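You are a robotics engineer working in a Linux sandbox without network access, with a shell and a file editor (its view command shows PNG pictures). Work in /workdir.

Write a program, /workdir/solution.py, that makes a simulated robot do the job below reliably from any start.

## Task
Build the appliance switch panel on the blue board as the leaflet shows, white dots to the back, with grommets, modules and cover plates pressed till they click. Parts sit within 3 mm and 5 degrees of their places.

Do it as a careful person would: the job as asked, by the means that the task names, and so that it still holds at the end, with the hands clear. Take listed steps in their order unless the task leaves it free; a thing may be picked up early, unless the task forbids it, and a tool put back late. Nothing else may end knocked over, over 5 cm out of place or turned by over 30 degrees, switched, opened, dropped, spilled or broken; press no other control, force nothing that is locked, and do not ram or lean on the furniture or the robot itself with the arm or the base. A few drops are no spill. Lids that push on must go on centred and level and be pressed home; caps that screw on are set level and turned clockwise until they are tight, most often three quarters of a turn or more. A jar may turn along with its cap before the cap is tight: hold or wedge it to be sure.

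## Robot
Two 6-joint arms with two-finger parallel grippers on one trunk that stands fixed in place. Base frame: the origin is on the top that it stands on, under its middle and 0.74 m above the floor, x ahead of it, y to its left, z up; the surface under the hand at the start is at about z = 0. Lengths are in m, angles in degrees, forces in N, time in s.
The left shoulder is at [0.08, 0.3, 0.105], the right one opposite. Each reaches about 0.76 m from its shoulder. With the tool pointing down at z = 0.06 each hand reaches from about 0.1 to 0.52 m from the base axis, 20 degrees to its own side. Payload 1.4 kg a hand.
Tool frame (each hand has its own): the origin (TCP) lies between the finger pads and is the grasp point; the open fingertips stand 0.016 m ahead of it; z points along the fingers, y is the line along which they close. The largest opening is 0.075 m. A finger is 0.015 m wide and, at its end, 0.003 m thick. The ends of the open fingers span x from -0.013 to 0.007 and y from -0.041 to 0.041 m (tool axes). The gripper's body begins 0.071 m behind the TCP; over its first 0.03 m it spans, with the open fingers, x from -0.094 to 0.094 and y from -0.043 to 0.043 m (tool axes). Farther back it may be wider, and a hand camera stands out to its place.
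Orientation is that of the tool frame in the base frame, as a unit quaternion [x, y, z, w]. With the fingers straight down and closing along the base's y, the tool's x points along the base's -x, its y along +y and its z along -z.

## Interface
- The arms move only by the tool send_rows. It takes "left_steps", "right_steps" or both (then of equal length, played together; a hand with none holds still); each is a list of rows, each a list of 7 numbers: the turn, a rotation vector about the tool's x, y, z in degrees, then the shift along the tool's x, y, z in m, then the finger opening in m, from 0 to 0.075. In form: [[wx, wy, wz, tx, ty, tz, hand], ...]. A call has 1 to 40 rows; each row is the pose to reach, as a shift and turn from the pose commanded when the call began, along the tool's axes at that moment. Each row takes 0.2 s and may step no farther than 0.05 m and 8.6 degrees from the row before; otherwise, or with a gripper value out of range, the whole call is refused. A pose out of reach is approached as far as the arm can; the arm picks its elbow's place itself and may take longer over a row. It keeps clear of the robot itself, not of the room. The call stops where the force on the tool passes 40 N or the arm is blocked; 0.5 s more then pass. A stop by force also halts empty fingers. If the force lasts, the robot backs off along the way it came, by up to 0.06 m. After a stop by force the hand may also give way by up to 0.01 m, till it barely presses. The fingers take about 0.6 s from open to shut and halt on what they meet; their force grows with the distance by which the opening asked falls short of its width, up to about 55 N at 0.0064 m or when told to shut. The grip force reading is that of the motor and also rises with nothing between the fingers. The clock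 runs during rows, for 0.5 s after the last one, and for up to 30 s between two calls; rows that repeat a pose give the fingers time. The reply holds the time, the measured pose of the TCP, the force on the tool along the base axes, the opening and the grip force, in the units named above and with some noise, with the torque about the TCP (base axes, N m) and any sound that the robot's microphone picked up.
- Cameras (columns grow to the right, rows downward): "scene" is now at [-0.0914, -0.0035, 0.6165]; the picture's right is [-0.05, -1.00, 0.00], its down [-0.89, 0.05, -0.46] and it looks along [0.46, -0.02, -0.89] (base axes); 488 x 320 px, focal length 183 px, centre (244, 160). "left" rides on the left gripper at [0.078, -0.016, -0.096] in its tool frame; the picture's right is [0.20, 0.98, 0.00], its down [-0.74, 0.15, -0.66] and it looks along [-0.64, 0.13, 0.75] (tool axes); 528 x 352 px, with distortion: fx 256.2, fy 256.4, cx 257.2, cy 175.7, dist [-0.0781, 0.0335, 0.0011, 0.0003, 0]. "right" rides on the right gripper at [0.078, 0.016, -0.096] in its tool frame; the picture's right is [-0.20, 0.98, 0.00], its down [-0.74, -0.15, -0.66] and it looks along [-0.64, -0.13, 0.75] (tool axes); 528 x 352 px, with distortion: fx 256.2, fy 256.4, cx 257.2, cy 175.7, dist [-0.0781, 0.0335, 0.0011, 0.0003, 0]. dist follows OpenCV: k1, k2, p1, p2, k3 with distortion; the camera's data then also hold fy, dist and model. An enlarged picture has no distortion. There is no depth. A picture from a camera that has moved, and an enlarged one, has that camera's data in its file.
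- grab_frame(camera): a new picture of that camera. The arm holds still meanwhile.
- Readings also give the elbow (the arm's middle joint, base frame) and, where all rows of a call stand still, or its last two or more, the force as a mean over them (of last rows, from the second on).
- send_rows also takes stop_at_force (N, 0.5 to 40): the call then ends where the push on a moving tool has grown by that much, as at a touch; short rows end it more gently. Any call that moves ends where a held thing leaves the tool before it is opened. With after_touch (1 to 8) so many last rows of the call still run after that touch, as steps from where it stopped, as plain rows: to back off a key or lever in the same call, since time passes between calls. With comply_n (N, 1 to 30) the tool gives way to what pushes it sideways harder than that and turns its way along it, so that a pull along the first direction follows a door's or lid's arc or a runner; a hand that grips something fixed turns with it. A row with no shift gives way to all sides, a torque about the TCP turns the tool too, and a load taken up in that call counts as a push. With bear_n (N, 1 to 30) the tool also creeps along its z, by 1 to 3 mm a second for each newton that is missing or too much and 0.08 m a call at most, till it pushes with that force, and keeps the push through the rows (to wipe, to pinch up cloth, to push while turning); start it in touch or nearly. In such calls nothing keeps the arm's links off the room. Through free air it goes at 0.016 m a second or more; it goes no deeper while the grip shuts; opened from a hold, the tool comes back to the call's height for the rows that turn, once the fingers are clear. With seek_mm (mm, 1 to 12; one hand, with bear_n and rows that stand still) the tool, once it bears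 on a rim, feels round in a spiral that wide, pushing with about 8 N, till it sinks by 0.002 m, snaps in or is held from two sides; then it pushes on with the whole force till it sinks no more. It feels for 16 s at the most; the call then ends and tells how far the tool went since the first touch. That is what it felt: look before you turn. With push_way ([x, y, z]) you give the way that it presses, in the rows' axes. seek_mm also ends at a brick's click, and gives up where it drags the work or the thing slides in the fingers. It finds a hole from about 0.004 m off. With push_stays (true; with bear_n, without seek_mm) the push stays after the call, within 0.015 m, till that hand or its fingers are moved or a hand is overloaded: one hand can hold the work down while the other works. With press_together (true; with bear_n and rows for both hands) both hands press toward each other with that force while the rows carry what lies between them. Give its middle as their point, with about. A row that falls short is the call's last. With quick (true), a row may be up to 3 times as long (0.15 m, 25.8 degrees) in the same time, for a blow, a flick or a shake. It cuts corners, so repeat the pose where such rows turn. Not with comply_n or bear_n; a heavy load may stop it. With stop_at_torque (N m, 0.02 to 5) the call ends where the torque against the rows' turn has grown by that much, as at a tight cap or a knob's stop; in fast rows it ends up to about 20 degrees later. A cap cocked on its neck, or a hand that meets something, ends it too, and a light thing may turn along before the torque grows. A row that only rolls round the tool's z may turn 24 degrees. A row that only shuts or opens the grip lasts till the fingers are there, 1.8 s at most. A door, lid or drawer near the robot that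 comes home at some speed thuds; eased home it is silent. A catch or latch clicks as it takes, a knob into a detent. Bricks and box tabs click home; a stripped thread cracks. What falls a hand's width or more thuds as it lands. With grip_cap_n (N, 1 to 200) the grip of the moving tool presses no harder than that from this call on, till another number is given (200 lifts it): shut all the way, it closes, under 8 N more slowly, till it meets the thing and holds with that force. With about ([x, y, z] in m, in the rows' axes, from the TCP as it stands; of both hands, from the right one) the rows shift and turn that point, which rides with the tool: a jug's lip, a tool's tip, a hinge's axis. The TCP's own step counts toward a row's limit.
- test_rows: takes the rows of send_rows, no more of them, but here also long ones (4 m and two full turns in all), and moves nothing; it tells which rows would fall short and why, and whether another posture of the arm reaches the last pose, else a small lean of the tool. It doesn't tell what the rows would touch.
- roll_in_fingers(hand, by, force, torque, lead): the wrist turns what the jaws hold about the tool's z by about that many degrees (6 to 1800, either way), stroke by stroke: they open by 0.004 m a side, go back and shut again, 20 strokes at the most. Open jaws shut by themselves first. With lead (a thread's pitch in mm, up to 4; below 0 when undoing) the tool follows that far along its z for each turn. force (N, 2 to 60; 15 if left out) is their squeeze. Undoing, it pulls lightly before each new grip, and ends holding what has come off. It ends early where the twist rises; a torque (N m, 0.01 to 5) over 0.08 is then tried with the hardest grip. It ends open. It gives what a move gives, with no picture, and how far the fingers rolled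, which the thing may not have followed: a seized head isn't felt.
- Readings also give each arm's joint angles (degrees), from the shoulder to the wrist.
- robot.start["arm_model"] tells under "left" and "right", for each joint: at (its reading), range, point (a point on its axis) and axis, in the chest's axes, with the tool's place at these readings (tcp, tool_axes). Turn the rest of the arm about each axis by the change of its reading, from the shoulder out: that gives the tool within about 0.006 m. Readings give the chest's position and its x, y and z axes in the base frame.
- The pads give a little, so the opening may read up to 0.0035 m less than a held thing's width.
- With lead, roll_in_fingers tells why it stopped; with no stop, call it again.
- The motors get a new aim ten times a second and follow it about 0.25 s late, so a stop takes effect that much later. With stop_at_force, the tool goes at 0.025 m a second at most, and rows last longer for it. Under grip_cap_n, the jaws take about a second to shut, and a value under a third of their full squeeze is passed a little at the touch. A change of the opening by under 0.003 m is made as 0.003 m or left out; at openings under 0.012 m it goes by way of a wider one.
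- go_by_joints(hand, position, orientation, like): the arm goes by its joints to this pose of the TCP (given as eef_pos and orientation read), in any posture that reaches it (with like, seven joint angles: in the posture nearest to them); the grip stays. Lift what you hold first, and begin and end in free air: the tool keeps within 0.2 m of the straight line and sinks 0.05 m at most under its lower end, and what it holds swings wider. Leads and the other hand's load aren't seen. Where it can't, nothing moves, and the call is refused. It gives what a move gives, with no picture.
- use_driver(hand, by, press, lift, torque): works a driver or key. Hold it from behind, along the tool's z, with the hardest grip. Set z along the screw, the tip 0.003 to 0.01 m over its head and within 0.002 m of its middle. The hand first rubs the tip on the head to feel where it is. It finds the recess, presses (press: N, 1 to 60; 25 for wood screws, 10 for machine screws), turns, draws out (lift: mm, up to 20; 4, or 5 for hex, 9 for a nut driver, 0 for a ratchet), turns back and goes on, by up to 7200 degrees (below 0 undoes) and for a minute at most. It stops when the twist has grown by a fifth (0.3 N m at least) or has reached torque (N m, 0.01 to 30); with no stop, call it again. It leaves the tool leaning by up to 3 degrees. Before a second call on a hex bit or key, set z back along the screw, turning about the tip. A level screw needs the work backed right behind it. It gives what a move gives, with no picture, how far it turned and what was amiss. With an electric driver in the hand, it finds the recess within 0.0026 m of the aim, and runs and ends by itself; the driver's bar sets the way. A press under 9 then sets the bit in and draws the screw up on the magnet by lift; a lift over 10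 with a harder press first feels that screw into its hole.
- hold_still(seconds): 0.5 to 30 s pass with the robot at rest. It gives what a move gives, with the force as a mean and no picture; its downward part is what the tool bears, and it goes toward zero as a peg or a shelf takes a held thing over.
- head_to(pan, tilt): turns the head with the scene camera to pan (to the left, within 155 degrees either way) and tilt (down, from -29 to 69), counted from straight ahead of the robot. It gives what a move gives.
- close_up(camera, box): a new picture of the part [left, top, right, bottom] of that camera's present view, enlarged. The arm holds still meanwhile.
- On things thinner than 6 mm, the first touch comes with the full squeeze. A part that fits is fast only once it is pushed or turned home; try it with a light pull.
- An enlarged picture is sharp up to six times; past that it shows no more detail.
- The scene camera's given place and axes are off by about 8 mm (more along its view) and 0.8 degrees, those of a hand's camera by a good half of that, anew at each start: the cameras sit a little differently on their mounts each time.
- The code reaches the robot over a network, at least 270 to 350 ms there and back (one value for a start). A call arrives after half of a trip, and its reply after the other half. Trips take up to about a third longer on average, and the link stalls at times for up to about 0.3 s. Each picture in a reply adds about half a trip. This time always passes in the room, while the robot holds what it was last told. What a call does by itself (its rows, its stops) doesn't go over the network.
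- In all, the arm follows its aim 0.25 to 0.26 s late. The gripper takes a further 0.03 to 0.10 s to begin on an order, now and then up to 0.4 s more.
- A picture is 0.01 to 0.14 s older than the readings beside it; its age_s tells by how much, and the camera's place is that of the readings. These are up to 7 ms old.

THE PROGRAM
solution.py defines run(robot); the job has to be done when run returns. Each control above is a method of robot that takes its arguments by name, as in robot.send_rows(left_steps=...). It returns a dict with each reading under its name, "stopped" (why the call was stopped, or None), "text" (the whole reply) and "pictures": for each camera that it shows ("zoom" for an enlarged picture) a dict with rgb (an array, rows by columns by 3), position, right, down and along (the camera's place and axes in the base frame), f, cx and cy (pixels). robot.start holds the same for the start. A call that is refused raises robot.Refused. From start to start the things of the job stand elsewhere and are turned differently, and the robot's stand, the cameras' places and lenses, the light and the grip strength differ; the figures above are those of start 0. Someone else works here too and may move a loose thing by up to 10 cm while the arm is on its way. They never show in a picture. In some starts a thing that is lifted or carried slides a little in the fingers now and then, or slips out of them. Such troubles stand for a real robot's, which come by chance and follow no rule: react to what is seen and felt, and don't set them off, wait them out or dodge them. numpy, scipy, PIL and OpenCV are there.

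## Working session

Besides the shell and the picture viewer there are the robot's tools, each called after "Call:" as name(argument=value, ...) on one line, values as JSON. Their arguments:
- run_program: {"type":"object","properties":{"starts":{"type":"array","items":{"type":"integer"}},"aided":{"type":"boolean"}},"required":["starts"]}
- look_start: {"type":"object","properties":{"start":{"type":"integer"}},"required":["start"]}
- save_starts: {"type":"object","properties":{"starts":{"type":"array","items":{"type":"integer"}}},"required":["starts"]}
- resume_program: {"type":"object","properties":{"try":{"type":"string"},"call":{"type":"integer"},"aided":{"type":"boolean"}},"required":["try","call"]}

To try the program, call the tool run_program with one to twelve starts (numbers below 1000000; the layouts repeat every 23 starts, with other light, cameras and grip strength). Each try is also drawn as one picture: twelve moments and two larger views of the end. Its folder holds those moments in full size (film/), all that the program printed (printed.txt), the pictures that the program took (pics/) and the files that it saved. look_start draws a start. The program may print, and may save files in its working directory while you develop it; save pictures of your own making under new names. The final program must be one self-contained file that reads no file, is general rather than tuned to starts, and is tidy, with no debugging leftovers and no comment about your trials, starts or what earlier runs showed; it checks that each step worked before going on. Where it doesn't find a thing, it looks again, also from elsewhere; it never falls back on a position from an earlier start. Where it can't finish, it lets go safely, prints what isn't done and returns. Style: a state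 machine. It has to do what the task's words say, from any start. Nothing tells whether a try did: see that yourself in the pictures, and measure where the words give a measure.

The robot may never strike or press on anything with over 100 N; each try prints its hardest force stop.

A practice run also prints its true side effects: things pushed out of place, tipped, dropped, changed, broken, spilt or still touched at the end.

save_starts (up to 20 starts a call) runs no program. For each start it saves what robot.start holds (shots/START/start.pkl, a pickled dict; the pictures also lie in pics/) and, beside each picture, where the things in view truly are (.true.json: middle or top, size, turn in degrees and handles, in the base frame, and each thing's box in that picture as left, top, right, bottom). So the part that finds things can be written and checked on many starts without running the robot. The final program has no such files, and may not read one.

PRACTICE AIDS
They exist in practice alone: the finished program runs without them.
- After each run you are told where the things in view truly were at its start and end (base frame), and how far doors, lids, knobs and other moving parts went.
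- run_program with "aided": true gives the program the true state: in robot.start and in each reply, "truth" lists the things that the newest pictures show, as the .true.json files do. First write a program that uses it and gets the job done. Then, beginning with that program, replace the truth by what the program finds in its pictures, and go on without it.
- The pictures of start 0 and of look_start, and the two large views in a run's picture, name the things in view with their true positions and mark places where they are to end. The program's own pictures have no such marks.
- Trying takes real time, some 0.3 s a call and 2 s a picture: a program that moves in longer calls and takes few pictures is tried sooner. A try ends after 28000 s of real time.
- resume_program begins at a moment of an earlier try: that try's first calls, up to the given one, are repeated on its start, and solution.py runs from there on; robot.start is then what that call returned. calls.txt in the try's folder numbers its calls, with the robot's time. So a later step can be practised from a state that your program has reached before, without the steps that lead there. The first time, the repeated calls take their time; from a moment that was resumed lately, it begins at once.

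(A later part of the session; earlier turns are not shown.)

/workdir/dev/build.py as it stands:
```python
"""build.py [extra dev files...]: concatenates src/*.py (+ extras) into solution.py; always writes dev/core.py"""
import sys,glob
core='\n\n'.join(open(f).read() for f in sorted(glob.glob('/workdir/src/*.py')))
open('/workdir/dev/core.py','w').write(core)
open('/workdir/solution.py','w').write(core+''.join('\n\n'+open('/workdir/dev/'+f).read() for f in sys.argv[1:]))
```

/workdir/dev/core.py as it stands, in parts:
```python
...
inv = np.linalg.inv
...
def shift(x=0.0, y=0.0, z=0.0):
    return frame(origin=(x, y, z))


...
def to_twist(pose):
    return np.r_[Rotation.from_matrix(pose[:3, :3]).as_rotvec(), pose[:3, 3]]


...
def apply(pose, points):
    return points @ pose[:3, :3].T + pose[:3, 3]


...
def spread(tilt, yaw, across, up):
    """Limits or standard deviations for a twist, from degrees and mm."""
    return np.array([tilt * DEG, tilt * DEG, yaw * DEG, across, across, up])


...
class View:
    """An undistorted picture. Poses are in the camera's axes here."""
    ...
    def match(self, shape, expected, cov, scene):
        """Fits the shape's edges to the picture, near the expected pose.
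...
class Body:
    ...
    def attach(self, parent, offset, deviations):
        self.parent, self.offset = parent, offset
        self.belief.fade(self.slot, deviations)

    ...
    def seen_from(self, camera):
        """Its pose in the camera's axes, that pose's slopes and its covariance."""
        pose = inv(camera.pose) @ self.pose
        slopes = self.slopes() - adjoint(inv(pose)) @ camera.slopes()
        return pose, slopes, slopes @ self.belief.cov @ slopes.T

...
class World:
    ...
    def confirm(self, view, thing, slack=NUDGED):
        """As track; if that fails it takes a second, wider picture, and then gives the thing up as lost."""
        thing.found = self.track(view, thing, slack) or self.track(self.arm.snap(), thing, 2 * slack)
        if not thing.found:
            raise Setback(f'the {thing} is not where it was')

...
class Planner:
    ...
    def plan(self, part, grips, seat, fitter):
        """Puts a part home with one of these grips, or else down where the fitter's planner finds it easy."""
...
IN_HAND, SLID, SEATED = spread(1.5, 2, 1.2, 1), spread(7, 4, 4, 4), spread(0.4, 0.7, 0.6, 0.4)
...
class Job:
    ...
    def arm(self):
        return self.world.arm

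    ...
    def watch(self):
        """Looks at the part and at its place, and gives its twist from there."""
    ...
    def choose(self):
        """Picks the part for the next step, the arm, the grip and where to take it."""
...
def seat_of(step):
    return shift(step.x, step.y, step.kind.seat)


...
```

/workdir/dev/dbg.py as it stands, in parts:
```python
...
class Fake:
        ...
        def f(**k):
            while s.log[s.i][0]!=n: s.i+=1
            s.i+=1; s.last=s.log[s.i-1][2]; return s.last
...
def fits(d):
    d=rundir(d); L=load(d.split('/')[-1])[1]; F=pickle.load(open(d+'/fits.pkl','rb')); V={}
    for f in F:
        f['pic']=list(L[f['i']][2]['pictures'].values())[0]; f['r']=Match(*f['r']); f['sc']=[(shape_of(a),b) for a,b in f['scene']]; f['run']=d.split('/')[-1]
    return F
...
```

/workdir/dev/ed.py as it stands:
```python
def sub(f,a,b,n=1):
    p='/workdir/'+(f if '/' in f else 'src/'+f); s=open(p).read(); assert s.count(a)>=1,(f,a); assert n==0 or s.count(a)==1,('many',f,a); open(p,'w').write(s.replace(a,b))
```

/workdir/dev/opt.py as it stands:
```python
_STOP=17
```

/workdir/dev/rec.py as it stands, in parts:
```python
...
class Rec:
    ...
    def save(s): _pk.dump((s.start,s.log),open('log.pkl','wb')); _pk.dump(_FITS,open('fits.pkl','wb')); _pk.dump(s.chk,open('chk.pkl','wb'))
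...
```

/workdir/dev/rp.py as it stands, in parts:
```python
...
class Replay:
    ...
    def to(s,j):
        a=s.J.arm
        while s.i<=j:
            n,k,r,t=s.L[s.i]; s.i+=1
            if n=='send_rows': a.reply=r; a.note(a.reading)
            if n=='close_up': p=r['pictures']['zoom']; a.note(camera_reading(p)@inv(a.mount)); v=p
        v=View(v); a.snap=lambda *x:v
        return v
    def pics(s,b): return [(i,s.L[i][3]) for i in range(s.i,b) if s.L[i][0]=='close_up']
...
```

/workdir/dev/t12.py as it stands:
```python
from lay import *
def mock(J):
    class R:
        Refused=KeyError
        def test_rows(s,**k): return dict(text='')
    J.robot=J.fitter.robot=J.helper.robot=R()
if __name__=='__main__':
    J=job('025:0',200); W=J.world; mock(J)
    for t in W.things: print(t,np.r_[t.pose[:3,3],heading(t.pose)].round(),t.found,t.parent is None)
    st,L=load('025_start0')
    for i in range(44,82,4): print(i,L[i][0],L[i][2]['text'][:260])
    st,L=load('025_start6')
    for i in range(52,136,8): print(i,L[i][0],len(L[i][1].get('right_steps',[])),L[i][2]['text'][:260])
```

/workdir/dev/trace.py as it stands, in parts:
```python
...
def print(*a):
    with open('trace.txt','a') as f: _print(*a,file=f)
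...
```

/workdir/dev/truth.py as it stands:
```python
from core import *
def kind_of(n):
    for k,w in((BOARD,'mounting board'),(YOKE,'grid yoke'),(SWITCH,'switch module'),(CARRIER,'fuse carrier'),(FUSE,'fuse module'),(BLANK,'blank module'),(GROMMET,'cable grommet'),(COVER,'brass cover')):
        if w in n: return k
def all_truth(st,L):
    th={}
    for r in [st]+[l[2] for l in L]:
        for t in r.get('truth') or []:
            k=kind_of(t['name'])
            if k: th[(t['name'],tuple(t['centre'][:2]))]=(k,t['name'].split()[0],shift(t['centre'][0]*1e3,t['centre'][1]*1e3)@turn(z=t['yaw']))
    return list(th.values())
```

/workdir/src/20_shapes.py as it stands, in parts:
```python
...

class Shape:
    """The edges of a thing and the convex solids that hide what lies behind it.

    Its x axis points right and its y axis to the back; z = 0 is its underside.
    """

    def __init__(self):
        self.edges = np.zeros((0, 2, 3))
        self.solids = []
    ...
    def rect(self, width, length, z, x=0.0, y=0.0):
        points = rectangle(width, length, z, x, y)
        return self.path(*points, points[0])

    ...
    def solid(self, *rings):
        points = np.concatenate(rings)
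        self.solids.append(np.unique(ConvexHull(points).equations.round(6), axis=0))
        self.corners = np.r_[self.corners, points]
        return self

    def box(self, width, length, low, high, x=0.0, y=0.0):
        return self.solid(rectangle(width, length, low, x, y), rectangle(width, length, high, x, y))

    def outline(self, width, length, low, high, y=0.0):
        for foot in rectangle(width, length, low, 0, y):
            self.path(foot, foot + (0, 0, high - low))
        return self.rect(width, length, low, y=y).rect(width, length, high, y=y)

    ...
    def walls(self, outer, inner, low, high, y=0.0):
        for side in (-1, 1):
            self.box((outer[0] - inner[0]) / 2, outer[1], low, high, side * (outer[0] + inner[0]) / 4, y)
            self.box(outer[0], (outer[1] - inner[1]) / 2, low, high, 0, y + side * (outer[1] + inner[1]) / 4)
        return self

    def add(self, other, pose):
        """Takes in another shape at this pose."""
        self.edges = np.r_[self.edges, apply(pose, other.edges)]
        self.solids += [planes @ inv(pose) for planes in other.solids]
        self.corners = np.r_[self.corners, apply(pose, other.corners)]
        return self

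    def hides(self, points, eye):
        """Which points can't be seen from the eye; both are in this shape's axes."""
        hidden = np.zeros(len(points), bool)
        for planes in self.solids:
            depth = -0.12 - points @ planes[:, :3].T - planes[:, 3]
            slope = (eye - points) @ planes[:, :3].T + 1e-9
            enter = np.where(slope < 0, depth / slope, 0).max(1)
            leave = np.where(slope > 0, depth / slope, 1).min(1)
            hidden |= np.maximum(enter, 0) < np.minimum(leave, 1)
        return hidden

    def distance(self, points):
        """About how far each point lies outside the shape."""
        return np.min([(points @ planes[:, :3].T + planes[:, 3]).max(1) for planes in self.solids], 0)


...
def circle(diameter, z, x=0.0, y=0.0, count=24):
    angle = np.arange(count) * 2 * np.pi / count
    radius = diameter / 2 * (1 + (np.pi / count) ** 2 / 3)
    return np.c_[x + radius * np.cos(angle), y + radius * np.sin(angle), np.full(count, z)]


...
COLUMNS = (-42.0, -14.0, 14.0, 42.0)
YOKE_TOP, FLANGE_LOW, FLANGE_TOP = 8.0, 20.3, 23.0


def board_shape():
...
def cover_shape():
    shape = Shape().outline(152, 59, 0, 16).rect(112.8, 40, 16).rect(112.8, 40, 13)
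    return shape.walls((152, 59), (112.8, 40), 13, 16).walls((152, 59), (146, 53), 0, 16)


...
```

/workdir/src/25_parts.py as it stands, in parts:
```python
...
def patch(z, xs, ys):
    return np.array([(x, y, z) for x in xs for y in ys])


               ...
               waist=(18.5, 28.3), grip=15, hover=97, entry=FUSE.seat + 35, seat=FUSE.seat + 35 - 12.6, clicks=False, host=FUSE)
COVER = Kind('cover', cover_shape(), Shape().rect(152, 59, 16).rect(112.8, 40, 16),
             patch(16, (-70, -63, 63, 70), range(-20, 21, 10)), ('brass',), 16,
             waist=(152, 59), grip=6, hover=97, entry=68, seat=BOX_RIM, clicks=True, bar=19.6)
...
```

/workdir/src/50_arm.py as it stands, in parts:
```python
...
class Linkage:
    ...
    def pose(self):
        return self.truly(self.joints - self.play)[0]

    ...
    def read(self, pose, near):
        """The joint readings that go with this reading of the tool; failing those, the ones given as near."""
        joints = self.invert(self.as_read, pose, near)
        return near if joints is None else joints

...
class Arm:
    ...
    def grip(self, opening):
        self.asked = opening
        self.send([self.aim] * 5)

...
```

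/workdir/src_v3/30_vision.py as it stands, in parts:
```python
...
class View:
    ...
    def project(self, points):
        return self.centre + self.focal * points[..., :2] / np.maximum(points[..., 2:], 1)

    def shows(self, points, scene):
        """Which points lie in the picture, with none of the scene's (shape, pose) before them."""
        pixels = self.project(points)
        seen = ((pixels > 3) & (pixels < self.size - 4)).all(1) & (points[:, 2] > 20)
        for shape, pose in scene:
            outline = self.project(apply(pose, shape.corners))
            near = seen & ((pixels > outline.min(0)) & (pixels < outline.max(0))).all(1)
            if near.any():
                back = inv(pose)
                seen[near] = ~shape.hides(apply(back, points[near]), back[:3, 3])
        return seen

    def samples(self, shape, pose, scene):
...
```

View /workdir/pics/m.png

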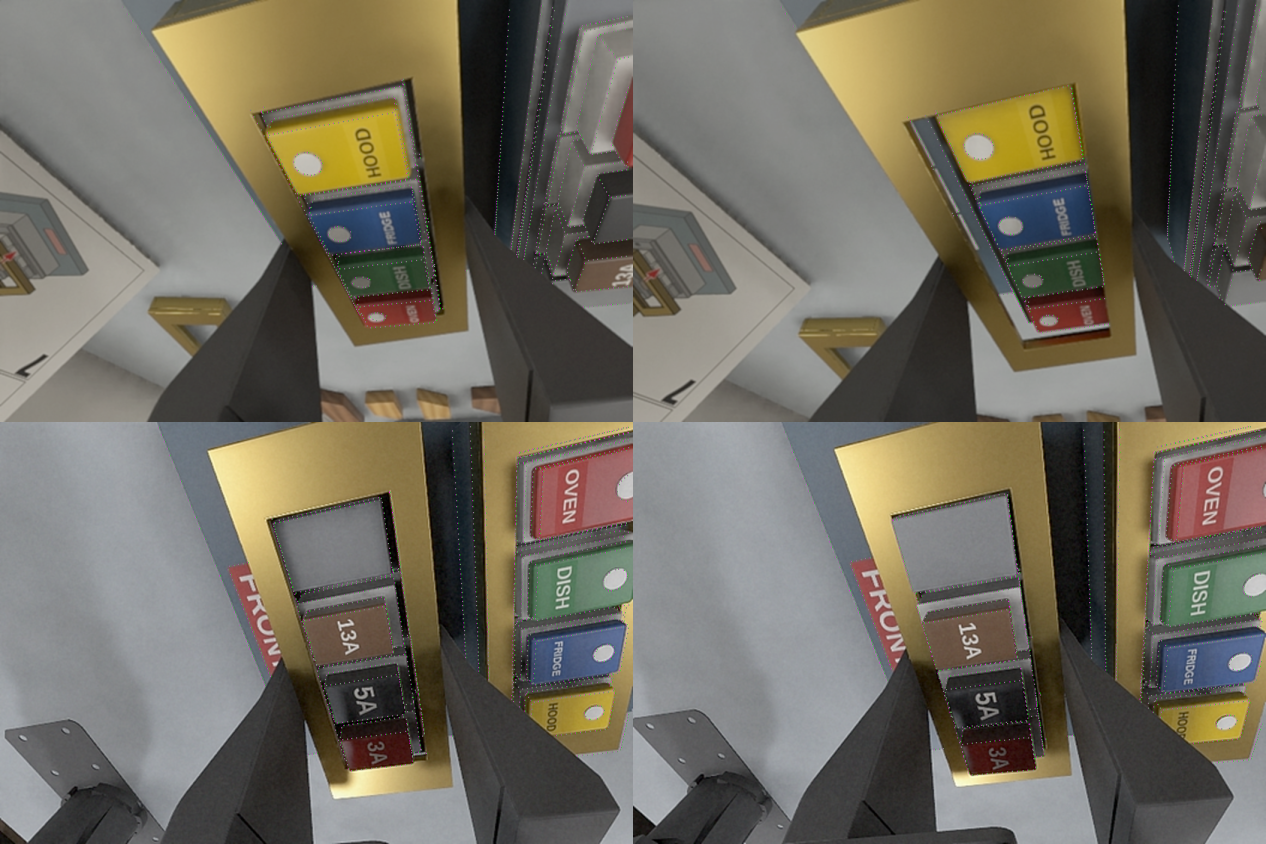

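```bash
cd /workdir/dev && cat > t13.py <<'E'
from rp import *
ims=[]
for run,a,sel in(('025:13',696,(735,752)),('025:1',718,(741,767))):
    R=Replay(run,a); J=R.J; J.choose(); W=J.world
    for i,tag in R.pics(max(sel)+1):
        v=R.to(i)
        if tag=='approach': W.confirm(v,J.part)
        elif tag=='grasp': J.part.attach(J.arm.hand,inv(J.plan.grip.hold),SLID); W.confirm(v,J.part,SLID)
        elif i in sel:
            J.watch(); J.watch(); T=J.part.seen_from(J.arm.camera)[0]
            # rectify to the cover's top plane
            s=8; P=T@shift(-82,35,16)@np.diag([1/s,-1/s,1,1]); K=np.array([[v.focal,0,v.centre[0]],[0,v.focal,v.centre[1]],[0,0,1]])
            im=cv2.warpPerspective((255*(v.rgb/255.)**.6).astype(np.uint8),K@P[:3,[0,1,3]],(164*s,70*s),flags=cv2.INTER_CUBIC|cv2.WARP_INVERSE_MAP)
            for w,l in((152,59),(112.8,40)):
                for x,y,_ in outline(Shape().box(w,l,0,1),0): cv2.circle(im,(int((x+82)*s),int((35-y)*s)),2,(255,0,255),-1)
            print(i,'eye',inv(T)[:3,3],'board in cover',to_twist(inv(J.part.pose)@J.board.pose@seat_of(J.step))*U); ims.append(im)
from PIL import Image
Image.fromarray(np.concatenate(ims[:3])).save('/workdir/pics/m.png')
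E
python3 t13.py
```

```text
735 eye [ 96.98 -20.59  95.49] board in cover [-1.    0.43  0.15 -0.8   0.24 -5.68]
752 eye [ 97.02 -20.66  95.31] board in cover [-0.2   0.32  0.14 -0.08  0.39 -6.25]
741 eye [-64.    16.14 128.27] board in cover [ -0.41  -0.91   0.24  -1.17  -1.06 -10.01]
767 eye [-63.77  16.23 128.38] board in cover [ 0.83 -0.38 -0.35 -2.18  0.28  0.3 ]
```

View /workdir/pics/m.png

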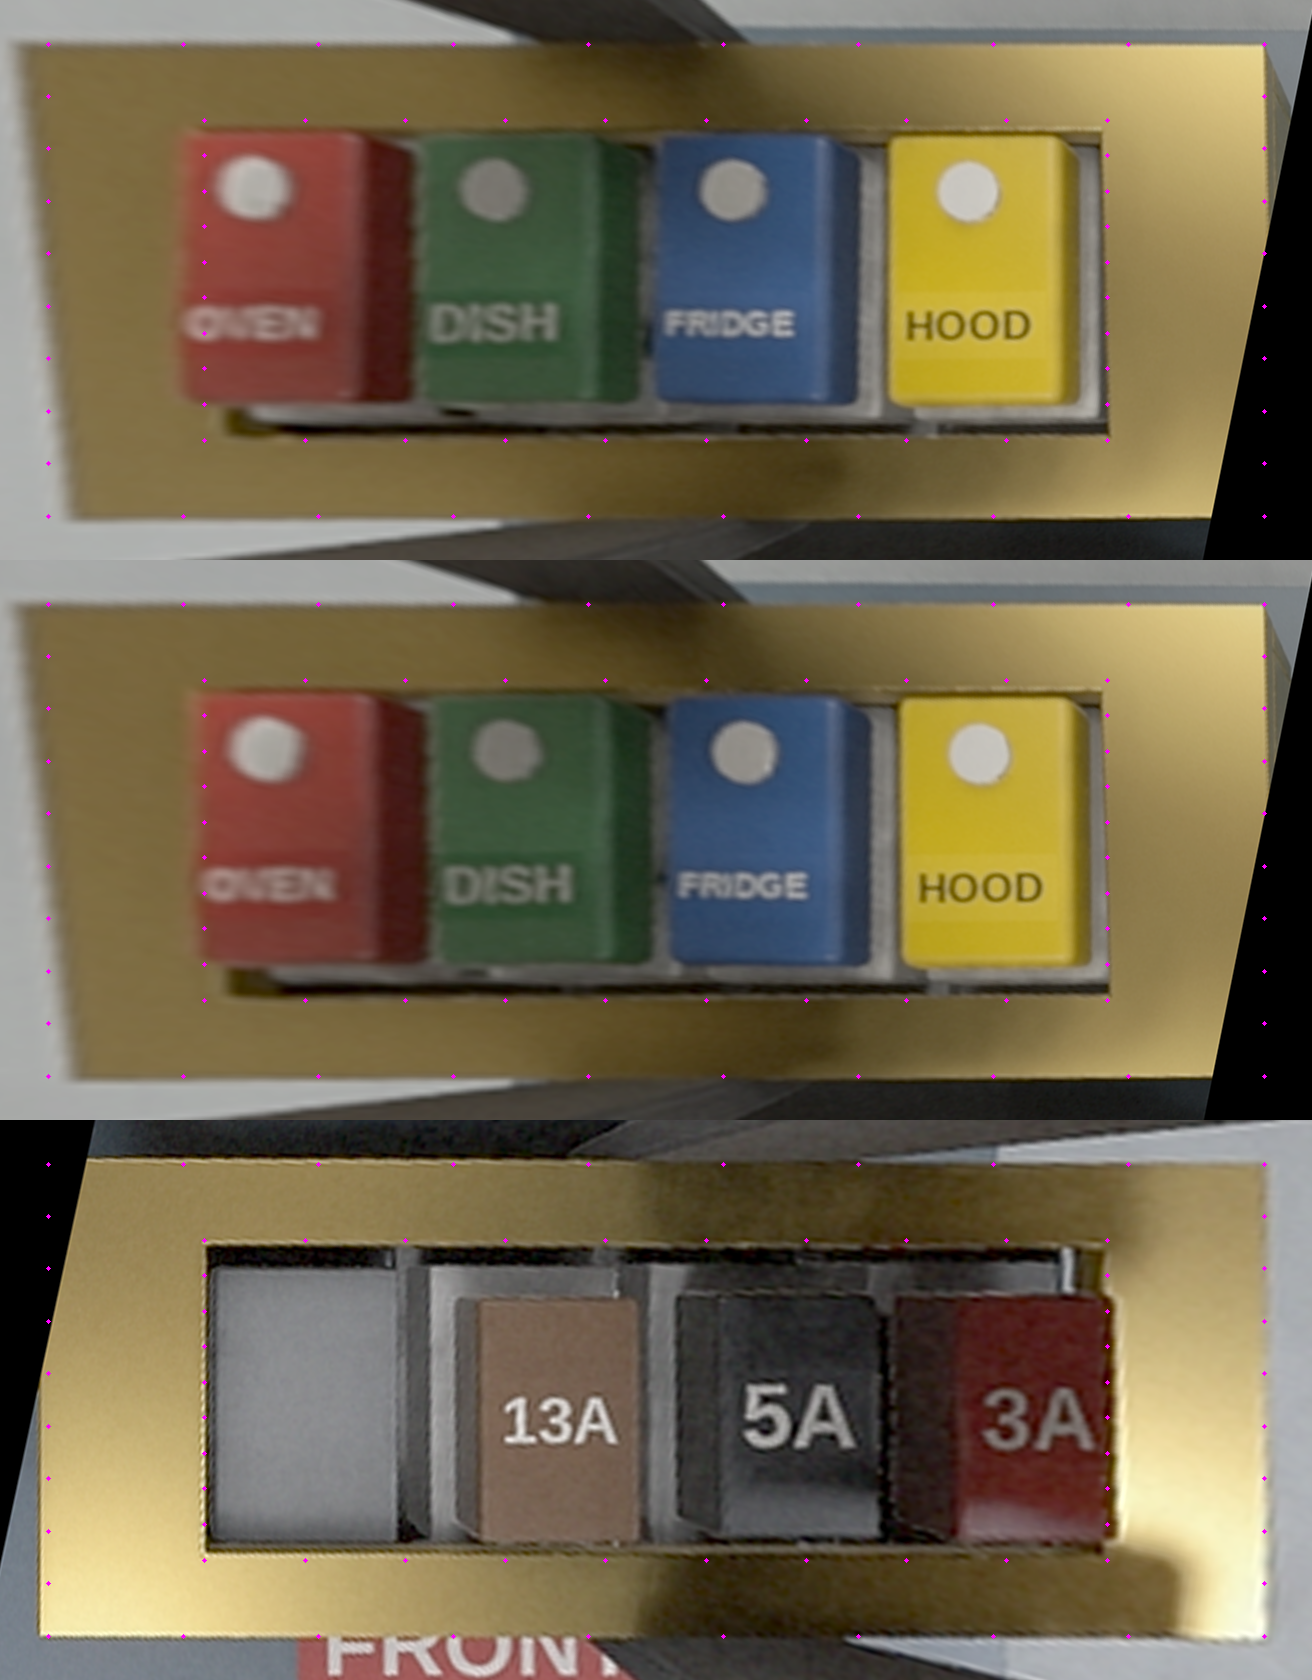

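```bash
cd /workdir/dev && cat > t14.py <<'E'
from dbg import *
S=[]
for run in('025:1','025:13','025:14'):
    F=[f for f in fits(run) if f['shape']=='cover' and f['by'].startswith('fit<track')]
    F=list({f['i']:f for f in F}.values()); S+=[f for f in F if f['r'].share>.5][::2]
print(len(S)); V=[View(f['pic']) for f in S]
def mk(p):
    L,W,H,l,w,t=p
    return Shape().outline(L,W,0,H).rect(l,w,H).rect(l,w,H-t).walls((L,W),(l,w),H-t,H).walls((L,W),(L-6,W-6),0,H)
P=[f['r'].pose for f in S]
def ev(p,keep=False):
    sh=mk(p); M=[v.match(sh,T,np.diag(spread(3,1,1.5,2)**2 if keep else spread(.7,.3,.5,.7)**2),f['sc']) for v,f,T in zip(V,S,P)]
    if keep: P[:]=[m.pose for m in M]
    return np.array([m.support for m in M])
p=np.array([152,59,16,112.8,38.5,3.]); print(ev(p,True),flush=True)
for it,st in enumerate((.7,.4)):
  for k in (4,3,1,0,2,5):
    r=[ev(p+np.eye(6)[k]*d*st).mean() for d in(-1,0,1)]; c=r[0]+r[2]-2*r[1]
    d=np.clip(.5*(r[0]-r[2])/c,-1.5,1.5) if c<0 else 1.5*np.sign(r[2]-r[0]); p[k]+=d*st; print(k,np.round(r,3)*100,p,flush=True)
  print(ev(p,True),flush=True)
E
time python3 t14.py
```

```text
34
[0.85 0.83 0.76 0.79 0.76 0.82 0.42 0.8  0.78 0.81 0.7  0.84 0.79 0.8  0.81 0.79 0.84 0.74 0.79 0.74 0.77 0.8  0.77 0.77 0.73 0.76 0.75 0.63 0.35 0.83 0.83 0.83 0.84 0.79]
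4 [78.1 76.3 69.5] [152.   59.   16.  112.8  37.9   3. ]
3 [81.4 78.7 76.7] [152.    59.    16.   111.75  37.9    3.  ]
1 [79.2 82.4 76.9] [152.    58.91  16.   111.75  37.9    3.  ]
0 [81.  82.5 81.6] [152.09  58.91  16.   111.75  37.9    3.  ]
2 [81.9 82.5 80.7] [152.09  58.91  15.82 111.75  37.9    3.  ]
5 [81.1 82.7 83.1] [152.09  58.91  15.82 111.75  37.9    3.58]
[0.88 0.91 0.8  0.86 0.85 0.88 0.47 0.84 0.87 0.82 0.87 0.86 0.89 0.89 0.85 0.93 0.84 0.86 0.87 0.87 0.86 0.87 0.85 0.81 0.87 0.86 0.83 0.67 0.36 0.9  0.9  0.9  0.92 0.91]
4 [78.9 83.7 84. ] [152.09  58.91  15.82 111.75  38.14   3.58]
3 [84.6 84.5 83.5] [152.09  58.91  15.82 111.53  38.14   3.58]
1 [82.6 84.7 84.1] [152.09  59.02  15.82 111.53  38.14   3.58]
0 [84.4 84.8 84.2] [152.05  59.02  15.82 111.53  38.14   3.58]
2 [84.5 84.8 83.8] [152.05  59.02  15.72 111.53  38.14   3.58]
5 [84.  84.8 83.7] [152.05  59.02  15.72 111.53  38.14   3.54]
[0.88 0.92 0.81 0.86 0.87 0.88 0.47 0.87 0.89 0.87 0.88 0.9  0.92 0.9  0.88 0.91 0.87 0.89 0.9  0.88 0.87 0.9  0.87 0.85 0.86 0.86 0.85 0.66 0.36 0.89 0.9  0.9  0.91 0.91]
real	2m13.416s
user	4m7.108s
sys	0m13.059s
```

```bash
cd /workdir/dev && python3 - <<'E'
from ed import sub
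sub('20_shapes.py','''    shape = Shape().outline(152, 59, 0, 16).rect(112.8, 40, 16).rect(112.8, 40, 13)
    return shape.walls((152, 59), (112.8, 40), 13, 16).walls((152, 59), (146, 53), 0, 16)''','''    shape = Shape().outline(152, 59, 0, COVER_TOP).rect(*WINDOW, COVER_TOP).rect(*WINDOW, 12.2)
    return shape.walls((152, 59), WINDOW, 12.2, COVER_TOP).walls((152, 59), (146, 53), 0, COVER_TOP)''')
sub('20_shapes.py','''YOKE_TOP, FLANGE_LOW, FLANGE_TOP = 8.0, 20.3, 23.0
''','''YOKE_TOP, FLANGE_LOW, FLANGE_TOP = 8.0, 20.3, 23.0
COVER_TOP, WINDOW = 15.8, (111.6, 38.1)
''')
sub('25_parts.py','''Shape().rect(152, 59, 16).rect(112.8, 40, 16),
             patch(16, (-70, -63, 63, 70), range(-20, 21, 10)), ('brass',), 16,''','''Shape().rect(152, 59, COVER_TOP).rect(*WINDOW, COVER_TOP),
             patch(COVER_TOP, (-70, -63, 63, 70), range(-20, 21, 10)), ('brass',), COVER_TOP,''')
sub('20_shapes.py','''        self.solids.append(np.unique(ConvexHull(points).equations.round(6), axis=0))
''','''        self.solids.append(Solid(points, np.unique(ConvexHull(points).equations.round(6), axis=0)))
''')
sub('20_shapes.py','''class Shape:''','''Solid = namedtuple('Solid', 'corners planes')


class Shape:''')
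sub('20_shapes.py','''[planes @ inv(pose) for planes in other.solids]''','''[Solid(apply(pose, corners), planes @ inv(pose)) for corners, planes in other.solids]''')
s=open('/workdir/src/20_shapes.py').read(); a=s.index('    def hides('); b=s.index('    def distance(')
open('/workdir/src/20_shapes.py','w').write(s[:a]+s[b:])
sub('20_shapes.py','''.max(1) for planes in self.solids], 0)''','''.max(1) for _, planes in self.solids], 0)''')
sub('30_vision.py','''    def shows(self, points, scene):''','''    def hidden(self, points, scene):
        """Which points lie behind one of the scene's (shape, pose)."""
        x, y = self.project(points).T
        hidden = np.zeros(len(points), bool)
        for shape, pose in scene:
            for corners, planes in shape.solids:
                outline = self.project(apply(pose, corners))
                (left, top), (right, bottom) = outline.min(0), outline.max(0)
                near = np.flatnonzero((x > left) & (x < right) & (y > top) & (y < bottom) & ~hidden)
                if len(near):
                    planes = planes @ inv(pose)
                    slope = 1e-9 - planes[:, :3] @ points[near].T
                    crossing = 1 - (0.12 + planes[:, 3:]) / slope
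                    hidden[near] = np.where(slope < 0, crossing, 0).max(0).clip(0) < np.where(slope > 0, crossing, 1).min(0).clip(max=1)
        return hidden

    def shows(self, points, scene):''')
s=open('/workdir/src/30_vision.py').read(); a=s.index('        for shape, pose in scene:\n            outline = self.project(apply(pose, shape.corners))'); b=s.index('        return seen\n')
open('/workdir/src/30_vision.py','w').write(s[:a]+'        seen[seen] = ~self.hidden(points[seen], scene)\n'+s[b:])
sub('30_vision.py','''        back = inv(pose)
        facing = ~shape.hides(apply(back, points), back[:3, 3])
''','''        facing = ~self.hidden(points, [(shape, pose)])
''')
E
python3 build.py; export OMP_NUM_THREADS=1 OPENBLAS_NUM_THREADS=1; python3 rp.py | cut -c1-140 | awk 'NR%2==1 || /insert/'; python3 - <<'E'
from dbg import *
import collections
D=collections.defaultdict(list)
for run in('025:1','025:13','025:14','025:17'):
    for f in fits(run):
        if f['by'].startswith('fit<track') and f['r'].share>.4: D[f['shape']].append(f['r'].support)
for k,v in D.items(): print(k,len(v),np.percentile(v,[2,10,50,90]))
E
```

```text
025:13 brass cover
717 align [ 0.61 -2.49  0.19 -1.13 -1.63 21.91] sup 0.65 share 0.34 [0.24 0.15 0.11 0.25 0.36 0.23] 0.79s
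723 align [ 0.18 -2.32  0.19 -1.06  0.3  14.81] sup 0.66 share 0.39 [0.19 0.12 0.09 0.2  0.27 0.19] 0.81s
735 insert [ 0.11 -3.51 -0.09 -0.06 -0.93  5.68] sup 0.63 share 0.40 [0.18 0.12 0.09 0.19 0.22 0.18] 0.98s
740 align [ 0.42 -2.64  0.55  0.97 -0.77 25.75] sup 0.66 share 0.38 [0.16 0.12 0.09 0.2  0.24 0.17] 0.96s
752 insert [ 0.15 -2.81 -0.03 -0.11 -0.11  6.09] sup 0.61 share 0.40 [0.15 0.11 0.09 0.18 0.19 0.16] 1.03s
758 align [ 0.74 -2.83  0.28 -0.52 -0.55 24.05] sup 0.66 share 0.36 [0.14 0.11 0.09 0.2  0.21 0.16] 1.12s
768 align [ 0.71 -2.68  0.15  0.77 -0.56 16.15] sup 0.64 share 0.36 [0.14 0.11 0.08 0.19 0.19 0.15] 1.09s
777 insert [ 0.02 -1.53 -0.87  3.63  1.28 13.65] sup 0.65 share 0.32 [0.13 0.1  0.08 0.18 0.18 0.15] 0.82s
732 align [-0.19  0.86 -0.5  -1.59 -0.76 39.99] sup 0.72 share 0.67 [0.39 0.19 0.12 0.31 0.71 0.37] 0.87s
736 align [ 0.71  0.9  -0.23  0.17 -0.68 17.74] sup 0.70 share 0.60 [0.28 0.14 0.09 0.21 0.41 0.27] 1.03s
741 insert [ 1.3  -0.53 -0.44  1.26 -0.37 11.53] sup 0.70 share 0.59 [0.26 0.14 0.09 0.2  0.35 0.25] 0.95s
744 align [ 0.32  0.72 -0.54  1.14 -2.44 43.2 ] sup 0.72 share 0.72 [0.24 0.13 0.1  0.22 0.43 0.23] 0.92s
748 align [ 0.39  1.6   0.38  3.02  0.08 22.23] sup 0.69 share 0.63 [0.21 0.12 0.08 0.19 0.31 0.2 ] 0.79s
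755 insert [ 0.86 -0.1  -0.26  3.84 -0.46 11.52] sup 0.69 share 0.59 [0.19 0.12 0.08 0.18 0.26 0.19] 1.02s
760 align [ 0.61  1.01 -0.18  0.26 -1.04 25.44] sup 0.70 share 0.64 [0.18 0.12 0.08 0.17 0.27 0.18] 1.02s
767 insert [ 0.89  0.78  0.09  0.11 -1.07  1.23] sup 0.69 share 0.56 [0.17 0.11 0.08 0.16 0.21 0.18] 1.03s
653 align [-0.47 -0.29 -0.1  -0.89  1.16 42.44] sup 0.71 share 0.65 [0.24 0.16 0.12 0.33 0.44 0.25] 0.74s
661 align [ 0.11 -0.48 -0.11 -0.27  0.32 18.69] sup 0.70 share 0.57 [0.19 0.13 0.1  0.23 0.26 0.2 ] 0.76s
667 insert [-0.2  -0.19 -0.24 -0.14  0.49  0.62] sup 0.70 share 0.44 [0.17 0.13 0.1  0.2  0.21 0.19] 0.95s
grommet 142 [0.77 0.81 0.86 0.89]
yoke 226 [0.48 0.78 0.84 0.93]
switch 280 [0.72 0.75 0.8  0.85]
blank 76 [0.77 0.8  0.85 0.89]
fuse 269 [0.83 0.85 0.9  0.93]
carrier 200 [0.77 0.84 0.88 0.93]
cover 130 [0.35 0.56 0.64 0.75]
```

```bash
cd /workdir/dev && export OMP_NUM_THREADS=1 OPENBLAS_NUM_THREADS=1; (python3 lay.py 0 1 2 3 4 5 6 7 8 9 > /tmp/a.txt 2>&1 & python3 lay.py 10 11 12 13 14 15 16 17 18 19 > /tmp/b.txt 2>&1; wait); cat /tmp/a.txt /tmp/b.txt | cut -c1-260; python3 build.py rec.py opt.py trace.py
```

```text
0 8s yo:l6 | ca:l-10 | ca:l-10 | co:l18 | co:R(s270 l30 a66 149mm 0°) l6
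1 8s fu:s180 l0 | ca:l-10 | ca:l-20 | co:l18 | co:R(s270 l30 a66 134mm 22°) s180 l0
2 8s yo:l6 | fu:l-10 | ca:s180 l-10 | ca:s180 l0 | co:l12 a25 | co:R(l36 a25 196mm 18°) l6
3 11s yo:l-10 | sw:s270 l0 | sw:s180 l6 | co:l18 | co:R(l36 a25 161mm 29°) l6
4 11s sw:s180 l0 | fu:l-10 | ca:s270 l0 | co:l18 | co:R(l36 160mm 24°) l6
5 11s gr:s120 l0 | gr:s150 l0 | sw:s180 l0 | sw:s180 l0 | co:l12 a25 | co:R(s270 l30 a66 188mm 19°) l6
6 17s sw:R(s180 l0 0mm 24°) l0 | ca:l-10 | co:l18 a25 | co:R(s270 l24 a66 131mm 3°) l6
7 11s yo:l6 | fu:l-10 | ca:l-10 | ca:s270 l0 | co:l12 | co:R(l36 154mm 28°) l6
8 8s yo:l6 | ca:s270 l0 | co:l18 | co:R(l36 190mm 24°) l6
9 9s gr:s120 l0 | yo:l6 | sw:s180 l0 | fu:s180 l0 | co:l18 | co:L(l-30 178mm 2°) l6
10 2s gr:s120 l0 | yo:l6 | sw:s180 l0 | ca:l-10 | ca:s180 l-20 | co:l18 | co:l18 a50
11 2s gr:s120 l0 | co:l18 | co:s180 l-10 a50
12 9s yo:l12 | ca:s270 l0 | co:l18 | co:R(s270 l12 a66 187mm 1°) l6
13 8s gr:s120 l0 | yo:l6 | ca:l-10 | co:l12 | co:R(s270 l36 a66 203mm 13°) l6
14 12s gr:s60 l0 | yo:l6 | sw:s180 l-10 | ca:R(l-20 127mm 25°) l0 | ca:s180 l0 | co:l18 a25 | co:R(s270 l24 a66 137mm 4°) l6
15 8s yo:l6 | ca:s270 l-10 | ca:l-20 | co:l12 | co:R(l36 101mm 25°) s180 l0
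16 6s yo:l6 | sw:s180 l-10 | ca:s270 l0 | co:l18 a25 | co:R(l36 a25 157mm 21°) l6
17 13s yo:l18 | sw:l6 | ca:s270 l0 | co:R(s270 l18 a66 100mm 26°) l6 | co:R(l36 a50 217mm 23°) l6
18 12s yo:l12 | sw:s180 l0 | ca:s270 l0 | ca:l-10 | co:R(s270 l18 a66 99mm 21°) l6 | co:R(s270 l30 a66 190mm 30°) l6
19 3s sw:s180 l0 | fu:s180 l0 | ca:s180 l0 | co:l6 | co:s180 l-10
```

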